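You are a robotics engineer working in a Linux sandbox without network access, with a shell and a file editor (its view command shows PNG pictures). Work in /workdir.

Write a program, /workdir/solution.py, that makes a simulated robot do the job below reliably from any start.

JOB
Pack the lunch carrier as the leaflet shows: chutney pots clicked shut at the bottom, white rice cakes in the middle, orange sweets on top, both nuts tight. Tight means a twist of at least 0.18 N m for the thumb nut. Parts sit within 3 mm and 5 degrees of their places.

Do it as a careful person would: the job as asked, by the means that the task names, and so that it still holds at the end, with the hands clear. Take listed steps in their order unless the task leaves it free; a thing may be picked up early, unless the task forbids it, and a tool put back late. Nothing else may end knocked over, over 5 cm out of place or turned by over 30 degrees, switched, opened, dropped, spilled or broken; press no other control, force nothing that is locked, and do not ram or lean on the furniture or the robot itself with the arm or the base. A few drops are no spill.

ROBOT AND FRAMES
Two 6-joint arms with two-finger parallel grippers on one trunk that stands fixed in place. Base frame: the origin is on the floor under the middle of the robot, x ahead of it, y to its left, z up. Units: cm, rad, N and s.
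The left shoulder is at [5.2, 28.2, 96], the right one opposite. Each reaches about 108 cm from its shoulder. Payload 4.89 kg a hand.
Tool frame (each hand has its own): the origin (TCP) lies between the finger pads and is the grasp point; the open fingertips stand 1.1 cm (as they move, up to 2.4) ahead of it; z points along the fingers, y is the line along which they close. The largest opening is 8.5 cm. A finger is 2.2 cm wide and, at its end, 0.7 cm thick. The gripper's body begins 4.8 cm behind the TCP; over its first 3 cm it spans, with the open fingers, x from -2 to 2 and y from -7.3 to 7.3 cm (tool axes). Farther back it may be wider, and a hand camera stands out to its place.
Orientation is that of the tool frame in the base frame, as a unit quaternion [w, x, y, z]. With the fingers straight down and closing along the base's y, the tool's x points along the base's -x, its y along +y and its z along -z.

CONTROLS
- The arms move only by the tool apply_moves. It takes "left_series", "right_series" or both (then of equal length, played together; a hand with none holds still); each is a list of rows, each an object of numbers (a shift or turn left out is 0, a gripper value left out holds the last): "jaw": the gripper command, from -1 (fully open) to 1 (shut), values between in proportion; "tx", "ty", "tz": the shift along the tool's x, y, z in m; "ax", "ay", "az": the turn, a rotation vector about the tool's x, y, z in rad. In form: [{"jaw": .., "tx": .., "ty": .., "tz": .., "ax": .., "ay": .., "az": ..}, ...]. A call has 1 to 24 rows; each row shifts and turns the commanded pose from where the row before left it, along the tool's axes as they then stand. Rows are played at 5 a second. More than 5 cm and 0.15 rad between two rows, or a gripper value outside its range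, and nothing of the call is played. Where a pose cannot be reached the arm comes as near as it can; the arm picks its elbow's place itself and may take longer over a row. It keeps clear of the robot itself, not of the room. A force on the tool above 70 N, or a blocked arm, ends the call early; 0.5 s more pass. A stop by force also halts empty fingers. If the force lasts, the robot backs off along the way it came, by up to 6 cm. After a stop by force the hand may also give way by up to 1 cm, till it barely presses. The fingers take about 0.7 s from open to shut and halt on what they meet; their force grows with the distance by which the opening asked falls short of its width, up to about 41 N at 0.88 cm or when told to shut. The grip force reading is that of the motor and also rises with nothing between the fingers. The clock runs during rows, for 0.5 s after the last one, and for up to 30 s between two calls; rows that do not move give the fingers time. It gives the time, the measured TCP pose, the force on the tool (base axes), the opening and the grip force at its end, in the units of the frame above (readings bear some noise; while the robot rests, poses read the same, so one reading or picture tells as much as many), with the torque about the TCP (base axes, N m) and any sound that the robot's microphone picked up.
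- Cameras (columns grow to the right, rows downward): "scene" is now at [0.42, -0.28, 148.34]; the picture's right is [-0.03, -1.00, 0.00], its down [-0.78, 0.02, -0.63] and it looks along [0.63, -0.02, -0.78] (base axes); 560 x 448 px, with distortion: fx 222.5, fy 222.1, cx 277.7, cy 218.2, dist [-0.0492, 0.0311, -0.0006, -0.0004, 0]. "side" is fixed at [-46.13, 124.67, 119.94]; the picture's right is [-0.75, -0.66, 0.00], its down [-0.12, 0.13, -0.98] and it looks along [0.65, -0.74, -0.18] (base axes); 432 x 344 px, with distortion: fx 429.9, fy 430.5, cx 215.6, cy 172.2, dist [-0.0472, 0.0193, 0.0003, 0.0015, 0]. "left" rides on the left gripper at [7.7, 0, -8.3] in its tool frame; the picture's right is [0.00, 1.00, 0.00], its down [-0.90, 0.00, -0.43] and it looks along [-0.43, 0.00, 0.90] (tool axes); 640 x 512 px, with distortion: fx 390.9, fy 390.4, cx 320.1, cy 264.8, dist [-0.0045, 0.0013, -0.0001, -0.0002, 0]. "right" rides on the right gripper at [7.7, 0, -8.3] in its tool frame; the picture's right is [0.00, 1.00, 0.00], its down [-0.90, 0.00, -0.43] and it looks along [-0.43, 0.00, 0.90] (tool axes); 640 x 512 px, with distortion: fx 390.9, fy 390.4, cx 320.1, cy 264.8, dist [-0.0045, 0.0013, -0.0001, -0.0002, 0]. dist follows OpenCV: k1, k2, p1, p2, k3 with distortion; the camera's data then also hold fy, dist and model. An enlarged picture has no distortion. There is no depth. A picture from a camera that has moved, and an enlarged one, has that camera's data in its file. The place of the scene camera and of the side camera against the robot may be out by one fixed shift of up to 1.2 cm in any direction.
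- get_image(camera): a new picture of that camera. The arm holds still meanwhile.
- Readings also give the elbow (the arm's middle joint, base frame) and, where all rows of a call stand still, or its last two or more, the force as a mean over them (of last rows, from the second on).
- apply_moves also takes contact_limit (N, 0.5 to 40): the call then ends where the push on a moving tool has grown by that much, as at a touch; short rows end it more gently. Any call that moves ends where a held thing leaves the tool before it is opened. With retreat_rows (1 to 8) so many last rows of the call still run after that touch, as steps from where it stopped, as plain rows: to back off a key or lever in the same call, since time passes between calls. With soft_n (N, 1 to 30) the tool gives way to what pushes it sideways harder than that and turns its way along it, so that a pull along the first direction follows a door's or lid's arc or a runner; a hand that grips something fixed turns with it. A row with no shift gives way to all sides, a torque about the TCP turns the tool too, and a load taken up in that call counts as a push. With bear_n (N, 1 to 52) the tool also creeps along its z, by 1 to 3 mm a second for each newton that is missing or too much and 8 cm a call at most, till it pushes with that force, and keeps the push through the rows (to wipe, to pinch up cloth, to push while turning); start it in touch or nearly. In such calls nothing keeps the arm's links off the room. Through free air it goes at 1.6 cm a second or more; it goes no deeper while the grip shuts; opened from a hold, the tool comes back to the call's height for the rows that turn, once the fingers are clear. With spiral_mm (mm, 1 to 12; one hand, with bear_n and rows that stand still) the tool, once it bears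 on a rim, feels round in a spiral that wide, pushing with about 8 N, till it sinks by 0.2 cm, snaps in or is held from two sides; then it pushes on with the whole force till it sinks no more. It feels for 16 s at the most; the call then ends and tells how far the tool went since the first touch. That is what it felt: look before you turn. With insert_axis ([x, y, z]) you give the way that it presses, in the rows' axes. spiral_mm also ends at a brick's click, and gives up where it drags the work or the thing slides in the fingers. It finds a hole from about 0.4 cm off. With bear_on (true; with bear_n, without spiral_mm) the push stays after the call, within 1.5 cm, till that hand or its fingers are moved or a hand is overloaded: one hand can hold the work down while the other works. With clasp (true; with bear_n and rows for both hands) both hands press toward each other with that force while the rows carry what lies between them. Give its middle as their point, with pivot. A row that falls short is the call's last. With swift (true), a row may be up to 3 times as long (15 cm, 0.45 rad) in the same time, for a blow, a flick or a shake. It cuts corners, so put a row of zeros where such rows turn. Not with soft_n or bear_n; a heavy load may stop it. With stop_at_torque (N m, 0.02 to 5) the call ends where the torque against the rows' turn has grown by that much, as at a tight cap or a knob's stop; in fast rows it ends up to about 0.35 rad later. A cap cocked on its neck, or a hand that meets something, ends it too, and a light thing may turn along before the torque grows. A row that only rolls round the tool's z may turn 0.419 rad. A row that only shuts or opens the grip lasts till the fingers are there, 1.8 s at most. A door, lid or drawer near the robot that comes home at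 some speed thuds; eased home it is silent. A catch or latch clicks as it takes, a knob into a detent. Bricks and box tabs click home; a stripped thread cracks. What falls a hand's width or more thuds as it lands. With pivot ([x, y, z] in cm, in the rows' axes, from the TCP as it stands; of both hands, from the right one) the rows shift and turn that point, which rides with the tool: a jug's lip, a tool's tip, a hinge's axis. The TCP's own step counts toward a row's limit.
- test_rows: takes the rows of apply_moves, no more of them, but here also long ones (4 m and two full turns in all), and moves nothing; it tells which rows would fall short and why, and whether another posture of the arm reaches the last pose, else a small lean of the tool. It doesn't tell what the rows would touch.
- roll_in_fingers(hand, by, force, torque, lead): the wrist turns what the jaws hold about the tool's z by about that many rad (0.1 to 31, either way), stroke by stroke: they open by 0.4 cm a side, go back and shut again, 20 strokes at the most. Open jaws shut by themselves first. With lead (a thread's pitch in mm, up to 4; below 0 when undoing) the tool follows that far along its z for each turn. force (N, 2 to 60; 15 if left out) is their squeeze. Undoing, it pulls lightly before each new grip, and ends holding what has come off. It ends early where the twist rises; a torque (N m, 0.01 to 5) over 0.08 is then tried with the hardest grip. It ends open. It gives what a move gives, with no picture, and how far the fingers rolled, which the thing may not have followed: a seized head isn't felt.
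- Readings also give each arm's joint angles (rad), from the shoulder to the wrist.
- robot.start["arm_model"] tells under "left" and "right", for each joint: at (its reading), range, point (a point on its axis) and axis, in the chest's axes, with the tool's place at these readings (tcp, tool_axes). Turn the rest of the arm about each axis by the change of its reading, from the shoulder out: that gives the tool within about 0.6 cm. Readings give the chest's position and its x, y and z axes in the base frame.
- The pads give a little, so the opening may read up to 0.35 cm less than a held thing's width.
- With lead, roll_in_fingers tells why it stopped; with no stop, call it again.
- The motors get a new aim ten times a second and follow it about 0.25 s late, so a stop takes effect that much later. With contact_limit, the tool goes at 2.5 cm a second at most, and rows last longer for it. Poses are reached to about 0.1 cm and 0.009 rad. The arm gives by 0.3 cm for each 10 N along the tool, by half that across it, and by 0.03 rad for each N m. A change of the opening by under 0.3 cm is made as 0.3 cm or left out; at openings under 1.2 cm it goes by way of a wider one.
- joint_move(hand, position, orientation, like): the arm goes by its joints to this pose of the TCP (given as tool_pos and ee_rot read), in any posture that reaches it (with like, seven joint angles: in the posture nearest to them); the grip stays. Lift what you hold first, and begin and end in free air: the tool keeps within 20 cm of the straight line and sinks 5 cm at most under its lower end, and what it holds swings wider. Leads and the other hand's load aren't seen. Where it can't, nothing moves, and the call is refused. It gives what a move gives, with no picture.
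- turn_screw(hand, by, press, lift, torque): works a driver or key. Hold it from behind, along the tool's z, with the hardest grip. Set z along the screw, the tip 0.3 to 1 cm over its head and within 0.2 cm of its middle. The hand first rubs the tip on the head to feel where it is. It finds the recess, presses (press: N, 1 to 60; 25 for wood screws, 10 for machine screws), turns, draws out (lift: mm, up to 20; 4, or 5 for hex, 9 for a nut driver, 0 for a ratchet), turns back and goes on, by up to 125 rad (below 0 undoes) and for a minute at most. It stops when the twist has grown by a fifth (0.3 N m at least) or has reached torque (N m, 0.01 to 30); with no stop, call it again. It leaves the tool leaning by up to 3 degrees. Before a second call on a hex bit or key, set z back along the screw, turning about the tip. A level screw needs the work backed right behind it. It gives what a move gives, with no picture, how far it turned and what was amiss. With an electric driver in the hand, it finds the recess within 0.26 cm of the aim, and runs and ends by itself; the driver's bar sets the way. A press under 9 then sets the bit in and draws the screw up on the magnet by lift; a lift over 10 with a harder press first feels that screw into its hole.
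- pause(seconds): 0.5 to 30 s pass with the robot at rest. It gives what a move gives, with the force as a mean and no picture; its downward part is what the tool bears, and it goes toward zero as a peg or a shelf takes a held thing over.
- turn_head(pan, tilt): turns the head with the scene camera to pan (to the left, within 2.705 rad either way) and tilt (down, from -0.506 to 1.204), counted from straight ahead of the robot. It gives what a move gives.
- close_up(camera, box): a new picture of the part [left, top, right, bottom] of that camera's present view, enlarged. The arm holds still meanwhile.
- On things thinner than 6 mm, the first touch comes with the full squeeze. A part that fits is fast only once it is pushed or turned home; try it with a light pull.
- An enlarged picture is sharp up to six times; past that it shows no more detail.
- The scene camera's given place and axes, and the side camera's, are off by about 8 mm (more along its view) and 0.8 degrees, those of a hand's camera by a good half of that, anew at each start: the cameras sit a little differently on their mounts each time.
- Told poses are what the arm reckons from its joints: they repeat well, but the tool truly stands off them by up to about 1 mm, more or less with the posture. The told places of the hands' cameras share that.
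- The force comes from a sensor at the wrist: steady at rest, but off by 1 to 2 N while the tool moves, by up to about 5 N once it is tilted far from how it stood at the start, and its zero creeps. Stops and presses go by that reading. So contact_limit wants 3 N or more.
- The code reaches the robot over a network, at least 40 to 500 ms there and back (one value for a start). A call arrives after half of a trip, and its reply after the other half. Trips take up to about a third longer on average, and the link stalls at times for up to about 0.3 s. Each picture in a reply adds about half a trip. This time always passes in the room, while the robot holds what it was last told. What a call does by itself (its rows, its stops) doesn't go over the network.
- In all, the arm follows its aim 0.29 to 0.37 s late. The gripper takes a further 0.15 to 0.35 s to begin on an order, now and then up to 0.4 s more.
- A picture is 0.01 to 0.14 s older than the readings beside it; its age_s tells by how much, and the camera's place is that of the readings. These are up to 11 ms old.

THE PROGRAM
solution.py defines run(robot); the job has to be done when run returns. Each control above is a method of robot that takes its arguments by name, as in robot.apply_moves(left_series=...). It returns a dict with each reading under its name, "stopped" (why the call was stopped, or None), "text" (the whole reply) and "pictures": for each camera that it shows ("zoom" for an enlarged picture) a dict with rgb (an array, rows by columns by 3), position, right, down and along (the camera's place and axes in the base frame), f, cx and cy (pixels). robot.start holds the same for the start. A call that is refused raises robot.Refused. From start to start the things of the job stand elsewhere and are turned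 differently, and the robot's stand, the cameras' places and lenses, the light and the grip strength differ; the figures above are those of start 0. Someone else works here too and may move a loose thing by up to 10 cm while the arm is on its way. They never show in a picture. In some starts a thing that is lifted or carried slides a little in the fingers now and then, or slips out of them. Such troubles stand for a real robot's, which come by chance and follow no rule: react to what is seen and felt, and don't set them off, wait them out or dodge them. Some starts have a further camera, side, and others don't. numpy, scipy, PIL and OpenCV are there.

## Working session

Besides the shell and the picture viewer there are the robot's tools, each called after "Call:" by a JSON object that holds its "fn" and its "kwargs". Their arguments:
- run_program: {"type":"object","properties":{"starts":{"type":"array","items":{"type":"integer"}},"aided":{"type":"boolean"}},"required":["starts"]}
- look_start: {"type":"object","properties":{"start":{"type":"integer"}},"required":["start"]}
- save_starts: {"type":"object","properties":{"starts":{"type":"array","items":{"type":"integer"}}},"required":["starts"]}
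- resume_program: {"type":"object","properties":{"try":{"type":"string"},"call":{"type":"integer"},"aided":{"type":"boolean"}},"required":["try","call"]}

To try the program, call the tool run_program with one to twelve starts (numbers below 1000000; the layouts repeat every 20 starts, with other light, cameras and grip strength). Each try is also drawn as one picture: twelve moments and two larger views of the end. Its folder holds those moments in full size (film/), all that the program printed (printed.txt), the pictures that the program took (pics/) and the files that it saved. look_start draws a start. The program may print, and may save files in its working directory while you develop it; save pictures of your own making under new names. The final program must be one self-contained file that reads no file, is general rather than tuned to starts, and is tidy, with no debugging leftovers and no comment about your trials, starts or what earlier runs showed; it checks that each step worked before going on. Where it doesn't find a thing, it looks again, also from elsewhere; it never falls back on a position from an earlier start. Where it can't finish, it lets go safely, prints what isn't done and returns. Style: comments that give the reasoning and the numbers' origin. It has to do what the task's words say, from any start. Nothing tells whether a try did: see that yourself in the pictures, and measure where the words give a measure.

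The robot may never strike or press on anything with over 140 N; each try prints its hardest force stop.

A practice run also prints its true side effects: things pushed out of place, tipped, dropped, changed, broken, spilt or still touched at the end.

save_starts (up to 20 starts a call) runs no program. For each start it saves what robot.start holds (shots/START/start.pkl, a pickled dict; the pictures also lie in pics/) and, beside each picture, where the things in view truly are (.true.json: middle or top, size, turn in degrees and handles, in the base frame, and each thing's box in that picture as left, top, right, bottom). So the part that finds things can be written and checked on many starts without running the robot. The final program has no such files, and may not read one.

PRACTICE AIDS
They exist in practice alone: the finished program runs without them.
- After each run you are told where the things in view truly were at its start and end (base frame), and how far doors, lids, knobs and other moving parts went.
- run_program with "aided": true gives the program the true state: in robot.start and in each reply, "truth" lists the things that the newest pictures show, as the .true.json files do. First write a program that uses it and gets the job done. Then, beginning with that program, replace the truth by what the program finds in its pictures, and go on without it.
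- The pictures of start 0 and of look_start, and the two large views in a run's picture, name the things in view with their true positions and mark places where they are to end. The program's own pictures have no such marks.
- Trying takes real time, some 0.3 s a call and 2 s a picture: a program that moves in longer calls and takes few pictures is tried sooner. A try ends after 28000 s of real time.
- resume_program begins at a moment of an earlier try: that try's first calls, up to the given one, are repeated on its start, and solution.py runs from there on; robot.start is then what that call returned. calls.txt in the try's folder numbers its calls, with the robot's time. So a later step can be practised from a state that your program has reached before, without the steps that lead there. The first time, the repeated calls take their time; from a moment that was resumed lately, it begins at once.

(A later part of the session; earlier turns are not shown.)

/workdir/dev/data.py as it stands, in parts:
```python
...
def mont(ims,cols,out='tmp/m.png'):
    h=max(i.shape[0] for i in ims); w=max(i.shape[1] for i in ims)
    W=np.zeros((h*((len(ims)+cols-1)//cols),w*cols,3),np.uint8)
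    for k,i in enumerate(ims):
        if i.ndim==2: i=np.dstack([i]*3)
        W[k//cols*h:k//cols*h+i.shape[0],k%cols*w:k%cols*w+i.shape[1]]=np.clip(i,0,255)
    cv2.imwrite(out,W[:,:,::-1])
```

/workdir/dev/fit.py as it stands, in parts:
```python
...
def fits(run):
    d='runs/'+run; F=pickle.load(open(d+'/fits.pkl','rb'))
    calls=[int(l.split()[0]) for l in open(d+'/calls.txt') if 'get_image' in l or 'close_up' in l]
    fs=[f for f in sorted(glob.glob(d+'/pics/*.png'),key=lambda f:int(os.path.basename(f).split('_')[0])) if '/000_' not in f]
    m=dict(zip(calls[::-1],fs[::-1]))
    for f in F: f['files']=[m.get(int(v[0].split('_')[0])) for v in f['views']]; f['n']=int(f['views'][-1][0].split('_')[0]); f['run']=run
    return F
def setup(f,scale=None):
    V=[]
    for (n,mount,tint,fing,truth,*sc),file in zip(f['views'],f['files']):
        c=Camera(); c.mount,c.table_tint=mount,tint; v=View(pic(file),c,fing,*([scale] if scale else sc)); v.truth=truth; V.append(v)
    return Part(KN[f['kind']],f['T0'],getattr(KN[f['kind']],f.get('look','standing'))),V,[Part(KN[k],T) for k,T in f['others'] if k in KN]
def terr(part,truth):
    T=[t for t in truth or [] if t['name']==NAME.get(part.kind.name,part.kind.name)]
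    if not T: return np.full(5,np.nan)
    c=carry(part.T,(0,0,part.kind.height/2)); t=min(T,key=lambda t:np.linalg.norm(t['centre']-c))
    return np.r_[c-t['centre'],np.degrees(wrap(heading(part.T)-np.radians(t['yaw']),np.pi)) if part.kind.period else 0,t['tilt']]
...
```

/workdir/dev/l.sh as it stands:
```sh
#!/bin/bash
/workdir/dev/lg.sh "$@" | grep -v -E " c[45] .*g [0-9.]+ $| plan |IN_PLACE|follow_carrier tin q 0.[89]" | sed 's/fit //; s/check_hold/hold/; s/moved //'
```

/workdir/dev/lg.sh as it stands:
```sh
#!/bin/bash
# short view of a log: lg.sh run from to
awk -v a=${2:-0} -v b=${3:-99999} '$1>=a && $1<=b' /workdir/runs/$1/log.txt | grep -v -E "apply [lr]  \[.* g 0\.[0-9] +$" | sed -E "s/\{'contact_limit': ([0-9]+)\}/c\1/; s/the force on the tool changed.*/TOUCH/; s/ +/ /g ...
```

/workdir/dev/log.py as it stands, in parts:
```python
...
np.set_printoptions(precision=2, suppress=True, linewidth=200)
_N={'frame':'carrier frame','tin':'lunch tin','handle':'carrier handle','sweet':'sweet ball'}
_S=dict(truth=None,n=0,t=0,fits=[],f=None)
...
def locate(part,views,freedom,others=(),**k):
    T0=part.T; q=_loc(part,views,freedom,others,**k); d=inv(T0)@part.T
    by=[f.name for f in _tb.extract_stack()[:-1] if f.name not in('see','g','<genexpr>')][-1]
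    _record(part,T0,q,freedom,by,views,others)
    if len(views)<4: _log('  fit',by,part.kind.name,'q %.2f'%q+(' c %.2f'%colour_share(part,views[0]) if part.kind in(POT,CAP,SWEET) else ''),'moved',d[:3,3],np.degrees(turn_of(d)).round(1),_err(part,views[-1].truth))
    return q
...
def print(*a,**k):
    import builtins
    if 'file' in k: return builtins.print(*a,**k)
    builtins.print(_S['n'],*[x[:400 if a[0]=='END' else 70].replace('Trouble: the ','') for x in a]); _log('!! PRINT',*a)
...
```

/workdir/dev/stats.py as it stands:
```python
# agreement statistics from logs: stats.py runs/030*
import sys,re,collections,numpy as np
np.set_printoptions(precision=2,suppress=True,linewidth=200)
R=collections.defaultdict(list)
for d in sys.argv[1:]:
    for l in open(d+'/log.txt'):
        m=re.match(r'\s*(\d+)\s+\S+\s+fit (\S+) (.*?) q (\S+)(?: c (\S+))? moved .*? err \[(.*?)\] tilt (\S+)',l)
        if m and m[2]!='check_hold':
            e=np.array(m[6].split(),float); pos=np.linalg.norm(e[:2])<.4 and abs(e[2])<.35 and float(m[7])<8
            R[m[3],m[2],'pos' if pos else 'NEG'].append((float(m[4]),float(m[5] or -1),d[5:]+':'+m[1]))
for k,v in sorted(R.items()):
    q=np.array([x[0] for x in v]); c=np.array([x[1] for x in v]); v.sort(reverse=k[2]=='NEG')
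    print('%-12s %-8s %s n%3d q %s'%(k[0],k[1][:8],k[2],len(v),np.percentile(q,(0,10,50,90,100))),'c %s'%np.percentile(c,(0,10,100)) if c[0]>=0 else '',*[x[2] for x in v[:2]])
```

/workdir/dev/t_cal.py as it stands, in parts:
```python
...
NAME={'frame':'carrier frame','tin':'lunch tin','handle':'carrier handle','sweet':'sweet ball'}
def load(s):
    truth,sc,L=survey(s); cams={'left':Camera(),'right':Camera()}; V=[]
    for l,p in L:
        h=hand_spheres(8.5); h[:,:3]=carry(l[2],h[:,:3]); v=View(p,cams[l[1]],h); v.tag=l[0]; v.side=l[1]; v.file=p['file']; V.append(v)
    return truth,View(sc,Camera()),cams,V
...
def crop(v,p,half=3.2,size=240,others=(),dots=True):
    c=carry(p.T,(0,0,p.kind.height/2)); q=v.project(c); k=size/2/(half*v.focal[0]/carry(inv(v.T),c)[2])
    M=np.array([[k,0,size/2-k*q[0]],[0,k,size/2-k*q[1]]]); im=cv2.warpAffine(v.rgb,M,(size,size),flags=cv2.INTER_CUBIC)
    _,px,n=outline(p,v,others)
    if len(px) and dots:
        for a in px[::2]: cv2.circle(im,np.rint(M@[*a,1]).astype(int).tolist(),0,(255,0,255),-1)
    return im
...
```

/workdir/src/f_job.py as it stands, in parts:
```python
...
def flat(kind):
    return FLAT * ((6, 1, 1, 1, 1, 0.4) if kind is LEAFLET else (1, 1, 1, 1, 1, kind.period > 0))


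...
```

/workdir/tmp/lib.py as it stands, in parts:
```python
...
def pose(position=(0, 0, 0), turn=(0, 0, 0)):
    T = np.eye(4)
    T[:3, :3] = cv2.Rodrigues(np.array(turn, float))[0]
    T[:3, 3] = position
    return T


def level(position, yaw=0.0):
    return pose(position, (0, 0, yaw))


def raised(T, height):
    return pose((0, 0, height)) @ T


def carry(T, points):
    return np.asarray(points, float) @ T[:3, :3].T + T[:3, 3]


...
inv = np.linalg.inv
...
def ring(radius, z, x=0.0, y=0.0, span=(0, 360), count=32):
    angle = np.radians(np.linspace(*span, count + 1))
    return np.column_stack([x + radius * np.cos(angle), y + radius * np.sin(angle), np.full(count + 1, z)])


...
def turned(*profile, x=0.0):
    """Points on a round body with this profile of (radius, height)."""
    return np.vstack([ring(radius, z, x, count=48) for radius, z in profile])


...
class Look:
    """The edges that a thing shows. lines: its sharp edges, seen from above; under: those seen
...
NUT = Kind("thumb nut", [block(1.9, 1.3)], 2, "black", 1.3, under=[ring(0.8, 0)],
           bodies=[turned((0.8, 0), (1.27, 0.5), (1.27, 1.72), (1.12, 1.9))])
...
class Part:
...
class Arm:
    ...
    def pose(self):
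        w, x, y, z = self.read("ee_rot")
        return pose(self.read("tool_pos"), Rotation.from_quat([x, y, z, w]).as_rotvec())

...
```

```bash
cd /workdir; dev/l.sh 031_start2 452 479 | cut -c1-150; echo; dev/l.sh 031_start4 524 543 | cut -c1-150; echo; dev/l.sh 031_start10 636 654 | cut -c1-150; echo;  dev/l.sh 031_start1 575 593 | cut -c1-150
```

```text
453 reach thumb nut q 0.62 [-0.08 -0.12 0] err [0.09 0.01 0.04]
458 l [72.38 31.27 77.35] F [1.0 0.3 0.6] w 2.56 g 19.7 
460 hold thumb nut q 0.57 [-0.01 0.01 0] err [0.09 -0.1 0.02]
460 hold thumb nut q 0.65 [0.25 -0.02 -0.31] err [0.02 0.16 -0.29]
463 hold thumb nut q 0.81 [0.02 -0.01 0] err [0.17 -0.21 -0.32]
463 hold thumb nut q 0.83 [-0.05 0 0.08] err [0.13 -0.16 -0.23]
464 follow_carrier handle q 0.94 [0.01 -0.02 0] err [0 -0.06 0.04] yaw 0.1
464 put frame q 1.00 [-0.02 0.04 0] err [0 -0.04 -0.01] yaw 0.1
469 hold thumb nut q 0.80 [0.04 -0.01 0] err [0.2 -0.25 -0.39]
469 hold thumb nut q 0.78 [-0.01 0 0.07] err [0.17 -0.22 -0.32]
474 l c3 [74.24 1.92 92.31] F [0.6 0.8 1.2] w 2.56 g 19.5 TOUCH
479 follow_carrier handle q 0.91 [-0.03 0.02 0] err [-0.01 -0.02 0.04] yaw 0.1
479 confirm thumb nut q 0.11 [0.29 0.05 0] err [-8.59 9.07 0.24] tilt 90
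479 confirm thumb nut q 0.10 [0.06 -0.06 0] err [2.01 -0.93 0.24] tilt 90
479 inspect frame q 0.85 [0.03 -0.02 0] [0 0 0.1] err [-0.01 -0.05 -0.01] yaw 0.2
479 placed 0 1 2 3 4 5 6 7 8 9 10 11 12 13
479 !! TROUBLE in put the thumb nut is not in its place
479 !! PRINT Trouble: the thumb nut is not in its place.
479 EMPTY_HAND

524 hold thumb nut q 0.63 [-0.01 -0.04 0] err [-0.21 -0.1 -0.02]
524 hold thumb nut q 0.83 [0.23 0 -0.3] err [0.03 -0.05 -0.32]
527 hold thumb nut q 0.84 [0.02 0.04 0] err [-0.01 -0.09 -0.28]
527 hold thumb nut q 0.84 [0.07 0.04 -0.05] err [0.02 -0.12 -0.33]
528 follow_carrier handle q 0.89 [-0.07 -0.02 0] err [-0.09 0.08 0.06] yaw 0.0
528 put frame q 0.96 [-0.03 0 0] err [-0.18 0.09 0.01] yaw -0.0
533 hold thumb nut q 0.77 [0.03 -0.03 0] err [0.06 -0.12 -0.29]
533 hold thumb nut q 0.78 [0.15 -0.03 -0.13] err [0.15 -0.2 -0.43]
538 l c3 [70.04 -2.17 92.21] F [-0.7 0.0 3.4] w 2.6 g 21.4 
540 l [70.03 -2.16 99.12] F [-0.3 -0.3 0.7] w 3.4 g 0.0 thud 
543 follow_carrier handle q 0.82 [0.05 0.02 0] err [-0.04 0.06 0.06] yaw -0.0
543 confirm thumb nut q 0.09 [0.04 0.09 0] err [-3.57 -21.95 14.66]
543 confirm thumb nut q 0.13 [0.44 -0.57 0] err [-9.19 6.82 14.26] tilt 90
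543 inspect frame q 0.76 [0.03 0 0] err [-0.11 0.05 0.01] yaw -0.0
543 placed 0 1 2 3 4 5 6 7 8 9 10 11 12 13
543 !! TROUBLE in put the thumb nut is not in its place
543 !! PRINT Trouble: the thumb nut is not in its place.
543 EMPTY_HAND

636 hold thumb nut q 0.78 [0.08 -0.02 0] err [0 -0.02 0.02]
636 hold thumb nut q 0.86 [0.32 -0.03 -0.36] err [0.24 0.01 -0.33]
638 hold thumb nut q 0.78 [0.02 -0.01 0] err [0.14 -0.21 -0.38]
638 hold thumb nut q 0.76 [-0.02 -0.02 0.05] err [0.12 -0.19 -0.33]
639 follow_carrier handle q 0.86 [-0.04 -0.05 0] err [-0.03 0.07 0.02] yaw 0.0
639 put frame q 0.45 [0.02 0.06 0] err [0 0.03 -0.03] yaw 0.4
644 hold thumb nut q 0.80 [-0.02 0 0] err [0.18 -0.19 -0.41]
644 hold thumb nut q 0.80 [-0.04 0 0.02] err [0.16 -0.18 -0.39]
649 l c3 [75.52 -1.81 92.24] F [-1.3 0.2 0.7] w 2.59 g 21.8 
654 follow_carrier handle q 0.85 [0 0.05 0] err [0.01 0 0.02] yaw 0.1
654 confirm thumb nut q 0.10 [0 -0.02 0] err [-8.14 9.96 0.22] tilt 90
654 confirm thumb nut q 0.15 [0.13 0.27 0] err [1.76 -1.22 0.22] tilt 90
654 inspect frame q 0.74 [0.04 0.08 0] [0 0 -0.1] err [0.06 0.06 -0.03] yaw 0.3
654 placed 0 1 2 3 4 5 6 7 8 9 10 11 12 13
654 !! TROUBLE in put the thumb nut is not in its place
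654 !! PRINT Trouble: the thumb nut is not in its place.
654 EMPTY_HAND

575 hold thumb nut q 0.71 [0.07 -0.03 0] err [-0.01 -0.01 0.04] tilt 1
575 hold thumb nut q 0.77 [0.17 -0.03 -0.16] err [0.07 -0.06 -0.12] tilt 1
577 hold thumb nut q 0.82 [-0.01 -0.04 0] err [0.02 -0.04 -0.04] tilt 1
577 hold thumb nut q 0.84 [0.22 0 -0.31] err [0.22 -0.16 -0.35] tilt 1
578 follow_carrier handle q 0.84 [-0.01 0 0] err [-0.03 0.02 0.06] yaw -0.4
578 put frame q 0.40 [-0.05 -0.02 0] err [-0.05 0.03 0.01] yaw 0.2
583 hold thumb nut q 0.72 [0.04 -0.04 0] err [-0.07 -0.01 0.02] tilt 1
583 hold thumb nut q 0.84 [0.3 0.02 -0.33] err [0.17 -0.13 -0.3] tilt 1
588 r c3 [77.26 -8.04 92.27] F [-0.5 0.9 2.5] w 2.55 g 19.9 
593 follow_carrier handle q 0.82 [0.06 0.01 0] [0 0 -0.1] err [0.02 -0.02 0.06] yaw -0.4
593 confirm thumb nut q 0.09 [0 -0.14 0] err [-9.75 9.01 0.36] tilt 90
593 confirm thumb nut q 0.10 [-0.41 -0.12 0] err [1.16 -0.38 0.36] tilt 90
593 inspect frame q 0.59 [-0.02 -0.04 0] [0 0 -0.2] err [0 -0.04 0.01] yaw -0.0
593 placed 0 1 2 3 4 5 6 7 8 9 10 11 12 13
593 !! TROUBLE in put the thumb nut is not in its place
593 !! PRINT Trouble: the thumb nut is not in its place.
593 EMPTY_HAND
```

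```bash
cd /workdir; n=$(grep "PUT 14" runs/031_start6/log.txt | awk '{print $1}'); dev/l.sh 031_start6 $((n+10)) 999 | cut -c1-170 | sed "s/{'by': //; s/ 'torque': 0.25 'lead': 1.0}//"
```

```text
465 hold thumb nut q 0.78 [0.01 0.01 0] err [0.02 0.07 -0.05]
465 hold thumb nut q 0.83 [0.18 -0.02 -0.25] err [0.09 -0.08 -0.29]
466 follow_carrier handle q 0.93 [-0.01 -0.01 0] err [0.04 0.08 0.02] yaw 0.1
466 put frame q 0.25 [0.01 0 0] err [-0.05 0.07 -0.03] yaw 0.2
471 hold thumb nut q 0.82 [0 -0.03 0] err [-0.02 0 -0.03]
471 hold thumb nut q 0.82 [0.27 -0.06 -0.42] err [0.13 -0.23 -0.45]
476 l c3 [68.47 -9.62 91.87] F [1.3 -0.3 -0.8] w 2.57 g 23.2 TOUCH
481 follow_carrier handle q 0.74 [0.01 -0.04 0] [0 0 -0.1] err [0.01 0.04 0.02] yaw 0.0
481 confirm thumb nut q 0.10 [-0.08 0.02 0] err [-9.59 11.48 0.02]
481 confirm thumb nut q 0.67 [0 0 0] err [-0.01 0.09 0.02]
481 inspect frame q 1.00 [0.04 0.02 0] [0 0 -0.3] err [-0.04 0.03 -0.03] yaw -0.1
481 placed 0 1 2 3 4 5 6 7 8 9 10 11 12 13 14
481 TURN_NUT thumb nut 32
484 reach thumb nut q 0.68 [-0.05 0 0] err [-0.05 0.13 0.02]
489 roll_ l 30 [68.63 -9.66 91.57] F [0.1 0.1 -0.6] w 3.83 g 0.1 17.977 
490 roll_ l 14.023 [68.62 -9.64 91.33] F [-0.4 -0.4 -0.2] w 3.83 g 0.0 14.032 
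494 follow_carrier handle q 0.92 [0 0 -0.1] err [0.01 0.04 0.02] yaw -0.1
494 confirm thumb nut q 0.71 [0.13 0.1 0] err [0 0.07 0.01]
494 inspect frame q 1.00 [0.05 -0.01 0] [0 0 0.1] err [-0.01 -0.02 -0.03] yaw -0.2
494 placed 0 1 2 3 4 5 6 7 8 9 10 11 12 13 14
494 PUT 15
497 reach thumb nut q 0.87 [-0.1 0.1 0] err [-0.02 0.04 0.02]
500 l [52.16 21.74 77.27] F [-0.6 0.2 -0.5] w 2.57 g 23.2 
502 hold thumb nut q 0.95 [0.01 0.09 0] err [-0.02 0.12 0.01]
502 hold thumb nut q 0.93 [0.26 0.05 -0.37] err [0.22 0.04 -0.35]
504 hold thumb nut q 0.72 [0 0.02 0] err [0 0.03 -0.05]
504 hold thumb nut q 0.73 [0.26 -0.04 -0.36] err [0.12 -0.21 -0.41]
505 follow_carrier handle q 0.90 [0.02 0 0] [0 0 -0.1] err [0.03 0.03 0.02] yaw -0.2
505 put frame q 0.92 [-0.04 0 0] err [-0.02 0 -0.03] yaw -0.3
510 hold thumb nut q 0.72 [-0.02 -0.03 0] err [-0.01 0.02 -0.06]
510 hold thumb nut q 0.76 [0.19 -0.06 -0.3] err [0.11 -0.16 -0.36]
515 l c3 [59.01 1.63 91.86] F [-0.7 0.2 0.0] w 2.57 g 23.4 TOUCH
520 follow_carrier handle q 0.62 [-0.02 -0.03 0] [0 0 0.4] err [-0.01 0.02 0.02] yaw 0.1
520 confirm thumb nut q 0.68 [-0.01 0.03 0] err [-0.01 0.08 0.02]
520 confirm thumb nut q 0.68 [-0.04 -0.01 0] err [-0.03 -0.01 0.01]
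520 inspect frame q 0.00 [0 0 0] err [-0.05 -0.01 -0.03] yaw 0.1
520 placed 0 1 2 3 4 5 6 7 8 9 10 11 12 13 14 15
520 TURN_NUT thumb nut 32
523 reach thumb nut q 0.71 [-0.16 -0.01 0] err [-0.12 0.2 0.02]
528 roll_ l 30 [58.97 1.71 91.75] F [-0.4 -0.7 -0.5] w 3.83 g 0.0 17.977 
529 roll_ l 14.023 [59.02 1.72 91.73] F [-0.9 0.0 -0.3] w 3.8 g 0.1 14.032 
533 follow_carrier handle q 0.89 [0.04 0.23 0] [0 0 -0.2] err [-0.01 0.03 0.02] yaw -0.1
533 confirm thumb nut q 0.65 [0.06 -0.18 0] err [0.01 0.08 0.01]
533 confirm thumb nut q 0.68 [-0.09 -0.22 0] err [0.03 0.02 0.01]
533 inspect frame q 0.00 [0 0 0] err [0.25 0.01 -0.03] yaw -0.2
533 placed 0 1 2 3 4 5 6 7 8 9 10 11 12 13 14 15
533 TURN_NUT thumb nut 25
536 reach thumb nut q 0.76 [-0.02 0.02 0] err [0.01 0.1 0.01]
539 roll_ l 25 [59.01 1.76 91.3] F [-0.1 -0.8 -0.2] w 3.83 g 0.1 6.685 the twist at the wrist rose to the torque asked fo
540 TURN_NUT thumb nut 25
543 reach thumb nut q 0.82 [-0.14 -0.03 0] err [-0.09 0.11 0.01]
548 roll_ l 25 [68.46 -9.62 91.28] F [-1.0 -0.1 -0.2] w 3.89 g 0.0 5.236 the twist at the wrist rose to the torque asked fo
549 TURN_NUT thumb nut 25
552 reach thumb nut q 0.78 [-0.05 0.01 0] err [-0.01 0.05 0.01]
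557 roll_ l 25 [58.93 1.82 91.33] F [-0.5 -0.3 -0.4] w 3.83 g 0.1 the twist at the wrist rose to the torque asked fo
568 !! PRINT END lid 0.03 lid 0.03 tin 0.10 tin 0.10 tin 0.00 lid 0.00 handle 0.15 pot 0.06 cake 0.11 sweet 0.06 pot 0.06 cake 0.10 sweet 0.12 nut 0.08 nut 0.08
569 !! PRINT The carrier is packed.
569 real 1829 s
```

```bash
cd /workdir; cat > /tmp/t.py <<'EOF'
import sys; sys.path.insert(0,'dev')
from fit import *
ims=[]
for run,n in (('031_start2',460),('031_start2',469),('031_start6',502),('031_start6',510),('031_start10',636),('031_start4',527)):
    f=[f for f in fits(run) if f['n']==n][0]; p,V,O=setup(f,1.0); e=terr(p,V[0].truth); p.T=pose(-e[:3])@p.T
    V[0].rgb=np.uint8(255*(V[0].rgb/255)**.55); ims.append(crop(V[0],p,2.0,380,O))
mont(ims,3)
EOF
python3 /tmp/t.py
```

```text
(no output)
```

View /workdir/tmp/m.png

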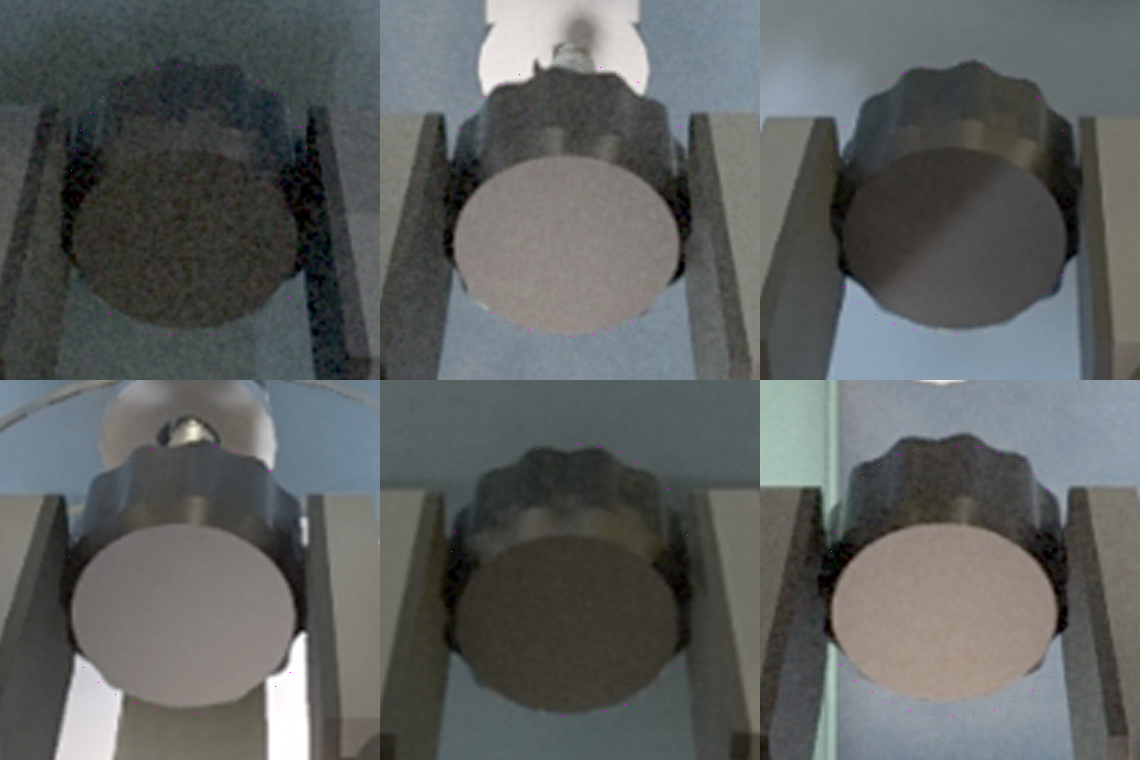

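```bash
cd /workdir; cat > /tmp/t.py <<'EOF'
import sys; sys.path.insert(0,'dev')
from fit import *
D=[]
for run in sorted(glob.glob('runs/031*')):
    for f in fits(run[5:]):
        if f['kind']=='thumb nut' and len(f['views'])==1 and not f['freedom'][2]:
            p,V,O=setup(f); e=terr(p,V[0].truth)
            if np.linalg.norm(e[:3])<.8 and e[4]<3: D.append((f['by'],raised(p.T,-e[2]+.04) if f['by']!='check_hold' else pose(-e[:3]+(0,0,.04))@p.T,V,O))
import collections
for name,look in [('old',NUT.standing)]+[('ring %.2f'%r,Look([ring(r,1.9,count=64)])) for r in (1.06,1.09,1.12)]+[('both %.2f'%r,Look([ring(1.09,1.9,count=96)],[turned((0.8, 0), (r, 0.55), (r, 1.65), (1.09, 1.9))])) for r in (1.2,1.24,1.28)]:
    R=collections.defaultdict(list)
    for by,T,V,O in D:
        p=Part(NUT,T,look); q=locate(p,V,flat(NUT)/(2 if by=='check_hold' else 1),O); e=terr(p,V[0].truth); z=0
        if by=='check_hold': locate(p,V,(.15,.06,.3,0,0,0),O); z=terr(p,V[0].truth)[2]
        R[by].append((q,np.hypot(*e[:2]),z))
    print(name,*['| %s n%d q %s xy %.2f %.2f z %.2f %.2f'%(k[:5],len(v),np.percentile(np.array(v)[:,0],(0,10,50)),*np.percentile(np.array(v)[:,1],(50,100)),np.mean(np.array(v)[:,2]),np.std(np.array(v)[:,2])) for k,v in R.items()])
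EOF
OMP_NUM_THREADS=1 python3 /tmp/t.py
cat > dev/holds.py <<'EOF'
# errors of the chosen in-hand fits
import sys,re,collections,numpy as np
np.set_printoptions(precision=2,suppress=True,linewidth=200)
R=collections.defaultdict(list)
for d in sys.argv[1:]:
    L=[m for l in open(d+'/log.txt') if (m:=re.match(r'\s*(\d+)\s+\S+\s+fit check_hold (.*?) q (\S+)(?: c \S+)? moved \[(.*?)\].*? err \[(.*?)\] tilt (\S+)',l))]
    for a,b in zip(L,L[1:]):
        if a[1]!=b[1]: continue
        slid=float(b[3])-.07>float(a[3]); m=b if slid else a; e=np.array(m[5].split(),float)
        R[m[2]].append((float(m[3]),np.hypot(*e[:2]),e[2]))
        if m[2]!='thumb nut' and (slid or np.linalg.norm(e)>.27): print(d[9:],m[1],m[2],'slid'*slid,a[3],b[3],np.array(m[4].split(),float),'err',e,m[6])
for k,v in R.items(): v=np.array(v); print(k,len(v),'q',np.percentile(v[:,0],(0,10,50)),'xy',np.percentile(v[:,1],(50,90,100)),'z',np.percentile(v[:,2],(0,50,100)))
EOF
python3 dev/holds.py runs/031*
```

```text
old | reach n27 q [0.61 0.68 0.78] xy 0.09 0.25 z 0.00 0.00 | check n36 q [0.55 0.62 0.7 ] xy 0.07 0.30 z -0.27 0.10 | confi n18 q [0.53 0.63 0.66] xy 0.05 0.09 z 0.00 0.00
ring 1.06 | reach n27 q [0.52 0.61 0.71] xy 0.07 0.13 z 0.00 0.00 | check n36 q [0.63 0.79 0.89] xy 0.07 0.23 z 0.26 0.09 | confi n18 q [0.41 0.54 0.65] xy 0.07 0.16 z 0.00 0.00
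ring 1.09 | reach n27 q [0.56 0.63 0.73] xy 0.06 0.13 z 0.00 0.00 | check n36 q [0.62 0.78 0.9 ] xy 0.07 0.23 z 0.04 0.10 | confi n18 q [0.59 0.71 0.83] xy 0.05 0.12 z 0.00 0.00
ring 1.12 | reach n27 q [0.57 0.63 0.78] xy 0.07 0.15 z 0.00 0.00 | check n36 q [0.61 0.75 0.9 ] xy 0.06 0.29 z -0.18 0.11 | confi n18 q [0.71 0.76 0.88] xy 0.05 0.10 z 0.00 0.00
both 1.20 | reach n27 q [0.63 0.66 0.75] xy 0.06 0.14 z 0.00 0.00 | check n36 q [0.69 0.76 0.87] xy 0.08 0.26 z 0.09 0.07 | confi n18 q [0.59 0.71 0.82] xy 0.06 0.12 z 0.00 0.00
both 1.24 | reach n27 q [0.64 0.67 0.78] xy 0.06 0.14 z 0.00 0.00 | check n36 q [0.69 0.76 0.86] xy 0.07 0.25 z 0.04 0.08 | confi n18 q [0.66 0.72 0.81] xy 0.05 0.12 z 0.00 0.00
both 1.28 | reach n27 q [0.62 0.67 0.77] xy 0.06 0.14 z 0.00 0.00 | check n36 q [0.67 0.75 0.84] xy 0.07 0.24 z -0.02 0.09 | confi n18 q [0.61 0.67 0.77] xy 0.06 0.11 z 0.00 0.00
start10 324 rice cake slid 0.84 0.92 [-0.12 -0.02  0.14] err [-0.12 -0.05  0.05] 0
start10 346 rice cake slid 0.68 0.77 [-0.12  0.02  0.11] err [-0.02 -0.04  0.04] 0
start10 375 tin slid 0.54 0.81 [ 0.05 -0.03 -0.23] err [ 0.03 -0.05 -0.08] 1
start10 460 carrier lid slid 0.36 0.74 [ 0.03 -0.03 -0.18] err [ 0.05 -0.04 -0.03] 0
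start10 610 handle slid 0.82 0.89 [-0.01  0.02 -0.1 ] err [-0.03 -0.07 -0.09] 0
start11 274 rice cake slid 0.90 0.98 [-0.17  0.09  0.11] err [-0.07  0.18  0.03] 0
start11 277 rice cake slid 0.57 0.89 [ 0.02 -0.03 -0.32] err [-0.12  0.15  0.03] 1
start11 393 sweet slid 0.82 0.94 [ 0.07  0.02 -0.13] err [-0.03  0.22 -0.09] 0
start11 563 carrier lid slid 0.39 0.90 [-0.01  0.01 -0.2 ] err [-0.04  0.13 -0.02] 0
start3 371 sweet slid 0.77 0.89 [ 0.16  0.03 -0.22] err [ 0.12  0.16 -0.13] 0
start4 52 tin slid 0.77 0.87 [-0.03  0.09 -0.2 ] err [-0.05 -0.03 -0.16] 0
start4 294 tin slid 0.80 0.92 [ 0.04  0.04 -0.18] err [-0.05  0.01 -0.14] 0
start4 385 tin slid 0.75 0.89 [-0.03 -0.04 -0.16] err [-0.11  0.   -0.13] 0
start4 496 handle slid 0.86 0.94 [ 0.02  0.07 -0.18] err [-0.01 -0.01 -0.17] 0
start7 77 chutney pot slid 0.64 0.88 [ 0.05  0.01 -0.47] err [ 0.03  0.03 -0.1 ] 0
start7 310 pot lid slid 0.85 0.94 [ 0.17  0.02 -0.28] err [ 0.09  0.07 -0.25] 0
start7 350 tin slid 0.70 0.88 [ 0.   -0.01 -0.18] err [ 0.03  0.05 -0.02] 0
start7 406 rice cake slid 0.64 0.85 [ 0.06 -0.05 -0.31] err [ 0.03 -0.01 -0.1 ] 0
start7 499 sweet slid 0.76 0.87 [ 0.08  0.02 -0.21] err [ 0.14  0.06 -0.19] 0
tin 72 q [0.73 0.8  0.85] xy [0.06 0.09 0.12] z [-0.19  0.    0.15]
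chutney pot 49 q [0.83 0.88 0.94] xy [0.07 0.15 0.22] z [-0.12 -0.01  0.11]
pot lid 66 q [0.83 0.86 0.92] xy [0.08 0.14 0.19] z [-0.25  0.01  0.16]
handle 33 q [0.8  0.85 0.94] xy [0.04 0.09 0.15] z [-0.23 -0.02  0.08]
rice cake 51 q [0.5  0.76 0.88] xy [0.06 0.15 0.22] z [-0.12 -0.01  0.09]
sweet 49 q [0.68 0.87 0.94] xy [0.06 0.16 0.22] z [-0.19  0.    0.1 ]
carrier lid 45 q [0.71 0.8  0.9 ] xy [0.1  0.17 0.2 ] z [-0.08  0.    0.07]
thumb nut 36 q [0.65 0.69 0.81] xy [0.08 0.26 0.32] z [-0.41 -0.05  0.11]
```

```bash
cd /workdir; python3 dev/stats.py runs/031* | sed 's/031_start//g' | cut -c1-130; S=300 python3 dev/cr.py 031_start11:435:tin 031_start10:574:tin 574:frame 031_start6:466:rod+ 505:rod- 031_start1:578:rod+ 031_start10:639:rod+ 031_start2:464:rod+
```

```text
carrier lid  confirm  pos n  7 q [0.96 0.97 0.98 0.99 1.  ]  10:596 3:408
carrier lid  follow_c pos n  7 q [0.96 0.97 1.   1.   1.  ]  7:550 3:423
carrier lid  reach    NEG n  1 q [0.98 0.98 0.98 0.98 0.98]  11:792
carrier lid  reach    pos n 16 q [0.94 0.97 0.99 1.   1.  ]  11:406 10:451
chutney pot  confirm  NEG n  8 q [0.32 0.33 0.35 0.44 0.51] c [0. 0. 0.] 6:100 2:96
chutney pot  confirm  pos n 44 q [0.73 0.79 0.84 0.96 0.99] c [0. 0. 1.] 4:129 4:167
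chutney pot  put      NEG n  3 q [0.08 0.09 0.11 0.14 0.15] c [0. 0. 0.] 11:179 7:305
chutney pot  put      pos n 19 q [0.68 0.88 0.95 0.98 0.98] c [0.13 0.14 0.89] 10:206 7:204
chutney pot  reach    NEG n  1 q [0.05 0.05 0.05 0.05 0.05] c [0. 0. 0.] 1:76
chutney pot  reach    pos n 18 q [0.85 0.87 0.96 1.   1.  ] c [0.48 0.83 1.  ] 7:139 7:96
frame        follow_c pos n  8 q [0.81 0.81 0.9  0.97 0.97]  10:54 1:56
frame        inspect  pos n162 q [0.   0.58 0.76 0.93 1.  ]  3:509 3:521
frame        put      pos n 41 q [0.   0.   0.65 0.97 1.  ]  10:611 1:548
handle       confirm  pos n  7 q [0.88 0.89 0.93 0.96 0.96]  6:454 4:514
handle       follow_c NEG n  1 q [0.11 0.11 0.11 0.11 0.11]  1:755
handle       follow_c pos n 34 q [0.62 0.75 0.87 0.92 0.94]  6:520 7:638
handle       reach    pos n 13 q [0.91 0.91 0.93 0.96 0.96]  10:601 2:424
pot lid      confirm  NEG n 11 q [0.75 0.75 1.   1.   1.  ] c [0. 0. 0.] 7:219 7:191
pot lid      confirm  pos n 59 q [0.81 0.87 0.95 0.98 1.  ] c [0.68 0.99 1.  ] 1:278 6:156
pot lid      inspect  pos n 25 q [0.29 0.31 0.35 0.96 0.97] c [0. 0. 1.] 2:248 6:252
pot lid      reach    pos n 22 q [0.91 0.94 0.97 1.   1.  ] c [1. 1. 1.] 7:295 10:196
rice cake    confirm  NEG n  8 q [0.41 0.42 0.45 0.47 0.48]  2:278 7:394
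rice cake    confirm  pos n 26 q [0.8  0.88 0.94 0.97 0.99]  7:422 7:394
rice cake    inspect  pos n 16 q [0.11 0.11 0.12 0.2  0.22]  1:414 6:340
rice cake    reach    pos n 17 q [0.68 0.71 0.78 0.85 0.92]  11:296 1:360
sweet        confirm  NEG n  8 q [0.28 0.29 0.32 0.4  0.47] c [0. 0. 0.] 6:368 2:364
sweet        confirm  pos n 42 q [0.78 0.8  0.9  0.96 0.99] c [1. 1. 1.] 11:548 11:750
sweet        inspect  pos n 25 q [0.   0.   0.03 0.9  0.91] c [0. 0. 1.] 10:574 10:596
sweet        reach    pos n 17 q [0.96 0.98 0.99 1.   1.  ] c [1. 1. 1.] 10:424 2:367
thumb nut    confirm  NEG n 21 q [0.06 0.08 0.1  0.16 0.33]  1:636 1:707
thumb nut    confirm  pos n 18 q [0.56 0.62 0.67 0.7  0.71]  7:609 3:509
thumb nut    reach    NEG n  6 q [0.67 0.68 0.76 0.88 0.88]  2:591 4:653
thumb nut    reach    pos n 30 q [0.51 0.62 0.77 0.87 0.91]  2:617 4:625
tin          confirm  pos n 24 q [0.91 0.94 0.96 1.   1.  ]  7:64 2:67
tin          follow_c NEG n  1 q [0.3 0.3 0.3 0.3 0.3]  10:574
tin          follow_c pos n201 q [0.4  0.88 0.93 0.97 1.  ]  11:604 11:687
tin          reach    NEG n  1 q [0.06 0.06 0.06 0.06 0.06]  4:253
tin          reach    pos n 24 q [0.85 0.88 0.91 0.94 0.96]  2:44 10:44
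```

View /workdir/tmp/m.png

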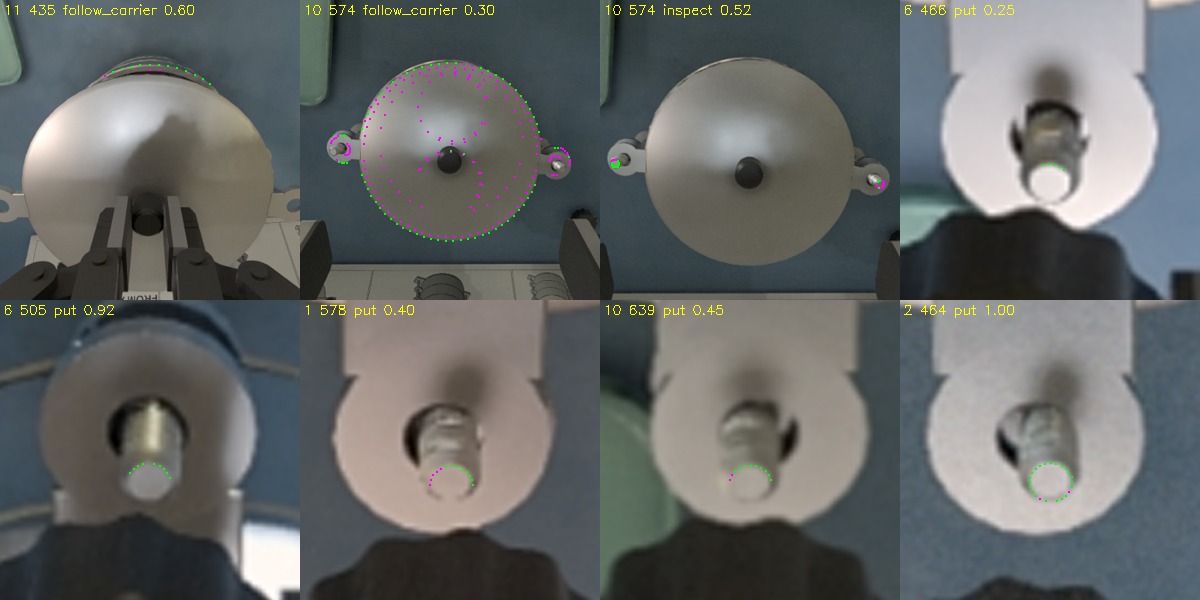

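```bash
cd /workdir; cat > dev/m.sh <<'EOF'
#!/bin/bash
/workdir/dev/l.sh "$@" | grep -v -E " (hold|confirm|placed|found|TAKE_STOCK|examined|EXAMINE|follow_carrier|inspect|PRINT|RESCUE|SURVEY)" | sed -E 's/ near \[[^]]*\]//; s/ [0-9.]+s$//; s/thumb //; s/chutney //' | cut -c1-${W:-130}
EOF
chmod +x dev/m.sh; dev/m.sh 031_start2 498 636; echo; dev/m.sh 031_start1 615 756; echo;  dev/l.sh 031_start11 150 182 | grep -v hold | cut -c1-120
```

```text
498 !! TROUBLE in take_stock the carrier is not in sight
498 !! TROUBLE in survey the carrier is not in sight
498 EMPTY_HAND
520 search nut[85.8 11.3 75.3]t99 views 8 score 0.22 q 0.88 err [13.96 9.5 -14.12] tilt 90
530 search nut[85.6 14.2 75.9]t179 views 4 score 0.05 q 0.40 err [13.09 11.67 -14.33] tilt 90
530 PUT 14
534 reach nut q 0.77 [-0.09 -0.11 0] err [-0.06 -0.1 0.04]
539 l [73.57 40.08 77.45] F [0.2 -0.6 0.7] w 2.59 g 19.7 
544 put frame q 0.65 [0 -0.01 0] err [-0.03 -0.06 -0.01] yaw 0.3
553 l c4 [74.37 1.76 92.94] F [0.8 0.0 0.0] w 2.59 g 19.6 TOUCH
554 l [74.37 1.76 92.95] F [1.0 0.3 0.4] w 3.39 g 0.1 thud 
558 !! TROUBLE in put the nut is not in its place
558 EMPTY_HAND
579 search nut[73.2 1.8 89.2]t88 views 8 score 0.22 q 0.75 err [0.03 0.01 -0.01] tilt 90
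588 search nut[73.1 1.8 89.2]t89 views 4 score 0.45 q 0.75 err [-0.02 -0.01 -0.03] tilt 90
591 reach nut q 0.88 [-0.1 0.04 -0.08] err [0.08 -0.03 0.06] tilt 90
596 l [71.84 3.5 91.1] F [4.6 1.1 0.9] Mz -0.12 w 2.56 g 18.4 
603 l c3 [46.52 6.71 76.6] F [-1.4 -0.5 0.1] Mz -0.14 w 2.56 g 18.6 TOUCH
614 search nut[45.6 7.2 76.1]t166 views 4 score 0.34 q 0.56 err [-0.08 -0.13 0.26]
617 reach nut q 0.51 [0.14 -0.1 0.14] err [-0.06 -0.27 0.09]
621 l c5 [46.0 8.8 76.26] F [2.1 -0.1 2.7] Mz -0.29 w 3.58 g 0.4 TOUCH
622 l [46.01 8.82 76.3] F [2.9 -0.5 5.1] Mz -0.44 w 2.56 g 19.9 
629 !! TROUBLE in rescue out of reach
629 EMPTY_HAND
633 l c3 [46.02 8.88 76.31] F [3.6 -0.8 1.3] Mz -0.44 w 2.56 g 19.4 TOUCH

636 search nut[76.9 -8.2 89.2]t89 views 8 score 0.26 q 0.78 err [0.03 0.06 0.05] tilt 90
644 search nut[75.4 -8.6 89.2]t86 views 4 score 0.23 q 0.54 err [-0.15 0.02 0.02] tilt 90
644 EMPTY_HAND
664 !! TROUBLE in take_stock the carrier is not in sight
664 !! TROUBLE in survey the carrier is not in sight
664 EMPTY_HAND
685 !! TROUBLE in take_stock the carrier is not in sight
685 !! TROUBLE in survey the carrier is not in sight
685 EMPTY_HAND
707 search nut[76.9 -8.2 89.3]t90 views 8 score 0.27 q 0.78 err [0.03 0.05 0.06] tilt 90
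715 search nut[76.8 -8.2 89.2]t90 views 4 score 0.32 q 0.67 err [0.02 0.08 0.02] tilt 90
719 reach nut q 0.75 [-0.09 0.1 -0.17] err [0.21 0.08 -0.07] tilt 90
724 l [75.29 -6.32 90.87] F [3.6 1.0 -0.2] Mz -0.33 w 2.55 g 18.3 
726 l [51.08 -4.15 81.72] F [0.1 -0.5 -0.2] w 2.52 g 17.3 thud 
731 l c3 [50.58 -4.15 76.58] F [0.3 -0.3 0.6] w 2.52 g 17.3 TOUCH
742 search nut[49.3 -3.1 74]t1 views 4 score 0.53 q 0.77 err [0.06 -0.03 0.02]
742 PUT 14
745 reach nut q 0.84 [-0.07 -0.02 0] err [0 -0.08 0.06]
750 r [49.23 -3.15 77.28] F [0.3 0.9 -0.1] w 2.59 g 18.8 
755 !! TROUBLE in put the carrier is not where it was
755 EMPTY_HAND

154 confirm pot lid q 1.00 c 0.00 [0.39 -0.03 0] err [-4.43 -4.2 0]
154 confirm pot lid q 0.95 c 1.00 [-0.08 0.18 0] err [-0.03 0.22 0]
154 confirm chutney pot q 0.90 c 0.18 [-0.04 0 0] err [0 0.24 0.05]
154 inspect frame q 0.74 [-0.01 -0.01 0] err [-0.07 0.23 0] yaw 0.5
154 placed 0 1 2 3 4
154 PRESS_SHUT pot lid
155 r [76.42 1.48 99.63] F [-0.4 -0.6 0.9] w 0.0 g 23.3 
160 r c25 [78.75 3.02 80.36] F [-0.5 -0.1 4.5] w 0.0 g 27.7 snap TOUCH
164 confirm pot lid q 0.95 c 1.00 [0.02 0.02 0] err [-0.08 0.22 0.1]
164 confirm chutney pot q 0.90 c 0.18 [0.04 0.01 0] err [-0.05 0.22 0.05]
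164 inspect frame q 0.70 [0 -0.01 0] [0 0 -0.2] err [-0.06 0.24 0] yaw 0.3
164 placed 0 1 2 3
164 PUT 4
169 reach pot lid q 0.95 c 1.00 [-0.19 -0.1 0] err [-0.16 0.02 0.1]
174 l [78.64 2.79 79.45] F [0.1 0.2 0.0] w 4.6 g 16.9 
179 put chutney pot q 0.15 c 0.00 [0.09 -0.18 0] err [-0.11 -0.24 -3.95]
```

```bash
cd /workdir; cat > dev/offs.py <<'EOF'
# true offsets (mm, in the tin's frame) of the contents over time, and the measured ones
import sys; sys.path.insert(0,'dev')
from fit import *
for run in sys.argv[1:]:
    H={}
    for f in pickle.load(open(run+'/fits.pkl','rb')):
        tr=f['views'][-1][4] or []
        for t in tr:
            if t['name'] in('chutney pot','rice cake','sweet ball'):
                for u in tr:
                    if u['name']=='lunch tin' and abs(u['centre'][2]-t['centre'][2]-.4)<.4 and np.hypot(*np.subtract(u['centre'],t['centre'])[:2])<5:
                        T=level(u['centre'],np.radians(u['yaw'])); c=carry(inv(T),t['centre'])[:2]; s=np.sign(c[1]); e=10*(c*s-(0,3)); h=H.setdefault((t['name'].split()[-1],s),[])
                        if not h or np.linalg.norm(h[-1][1]-e)>1.3: h.append([f['views'][-1][0][:5],e,None])
                        if f['by']=='confirm' and NAME.get(f['kind'],f['kind'])==t['name'] and np.hypot(*(f['T'][:2,3]-t['centre'][:2]))<1 and h[-1][2] is None:
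                            Tt=max([T for k,T in f['others'] if k=='tin'],key=lambda T:T[2,3]); c=carry(inv(Tt),f['T'][:3,3])[:2]; h[-1][2]=10*(c*np.sign(c[1])-(0,3))
    F=lambda e:'%.0f,%.0f'%tuple(np.rint(e)+0) if e is not None else ''
    print(run[14:],'; '.join(k[0]+' '+' '.join('%s%s(%s)'%(n[-1] if i==0 else n+':',F(e),F(m)) for i,(n,e,m) in enumerate(h)) for k,h in H.items()))
EOF
python3 dev/offs.py runs/031*; dev/l.sh 031_start3 340 392 | grep -E "sweet|TOUCH|c3" | cut -c1-120
```

```text
1 pot r0,0(0,0) 241_r:0,2() 742_r:0,1(); pot r1,0(0,-1) 269_r:0,-2() 742_r:5,1(); cake r0,0(-1,0) 742_r:0,-3(); cake r0,0(0,0); ball r0,0(0,0); ball r0,0(1,0) 742_r:-1,-4()
10 pot r0,0(0,0); pot r0,0(1,0) 160_r:2,0(1,0) 191_l:1,-2() 220_r:0,0(); cake r0,-1(-1,0); cake r0,-2(0,-2) 361_r:0,-1(0,-1); ball r-1,0(0,0); ball r-1,0(0,1)
11 pot r0,0(0,1) 154_r:-1,3() 194_l:-1,1(); pot r1,0(1,0) 234_r:1,-2(); cake r0,0(0,1); cake r-1,0(0,0); ball r0,0(-1,0); ball r-1,0(0,0) 748_r:-2,0(-1,0)
2 pot r0,0(0,-1) 154_l:0,1(); pot r0,0(1,1) 202_r:1,-2(); cake r0,0(0,1); cake r0,0(0,-1); ball r-1,0(-1,0) 614_l:0,0(); ball r0,-2(0,0)
3 pot r0,0(0,0) 157_r:0,2() 167_r:-1,0(); pot r0,0(1,0) 195_r:2,0(); cake r0,0(-1,0) 294_r:-1,0(-1,0) 541_l:-1,-1(); cake r0,-1(0,-1); ball r-1,0(0,-1) 509_l:0,-2() 541_l:0,-3(); ball r0,0(0,0)
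4 pot l0,1(0,1) 157_r:0,3() 229_r:-1,1(); pot r-1,0(0,0); cake r0,0(0,0); cake r1,0(1,0); ball r-1,0(-1,-1); ball r-1,0(0,0)
6 pot r0,0(0,0) 481_l:-1,0() 520_l:0,0() 533_l:-1,1(); pot r-1,0(0,0) 204_r:0,0() 533_l:0,-2(); cake r-1,0(0,0) 481_l:0,-1() 520_l:-1,0(); cake r0,0(1,0); ball r-1,0(0,0); ball r1,1(0,0)
7 pot r0,0(0,0) 191_r:0,1(); pot r-1,-1(0,-1) 265_r:-1,-2() 319_r:0,0(); cake r1,0(0,1); cake r-1,0(0,-1) 638_l:-1,-1(); ball r1,0(0,0) 638_l:1,-1(); ball r-1,-1(0,0) 638_l:-1,0()
344 hold sweet q 0.79 c 1.00 [0.08 -0.02 0] err [0.01 0.1 0.06]
344 hold sweet q 0.78 c 1.00 [0.04 -0.02 0.06] err [-0.01 0.07 0.12]
349 r c3 [68.9 -2.51 86.12] F [0.2 0.3 2.4] w 4.17 g 2.7 
354 confirm sweet q 0.32 c 0.00 [-0.12 -0.63 0] err [-4.82 -4.43 0.1]
354 confirm sweet q 0.96 c 1.00 [-0.02 -0.1 0] err [-0.03 0.02 0.1]
354 SET_ASIDE sweet
357 reach sweet q 0.99 c 1.00 [-0.03 -0.01 0] err [-0.04 0.04 0.1]
363 hold sweet q 0.98 c 1.00 [-0.06 0 0] err [-0.01 0.04 0.06]
363 hold sweet q 0.99 c 1.00 [0.06 0 -0.12] err [0.1 0.06 -0.05]
365 hold sweet q 0.95 c 1.00 [0.03 -0.04 0] err [0.01 0.03 0.06]
365 hold sweet q 0.94 c 1.00 [0.04 -0.04 -0.01] err [0.02 0.04 0.05]
371 hold sweet q 0.77 c 0.95 [0.05 0.02 0] err [0.05 0.08 0.08]
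371 hold sweet q 0.89 c 0.95 [0.16 0.03 -0.22] err [0.12 0.16 -0.13]
375 r c3 [64.57 -6.72 86.47] F [0.7 -0.1 -0.4] w 4.17 g 2.9 
380 confirm sweet q 0.99 c 1.00 [0.01 -0.02 0] err [0.02 0.08 0.1]
380 confirm sweet q 0.93 c 1.00 [0 0 0] err [-0.02 0 0.1]
```

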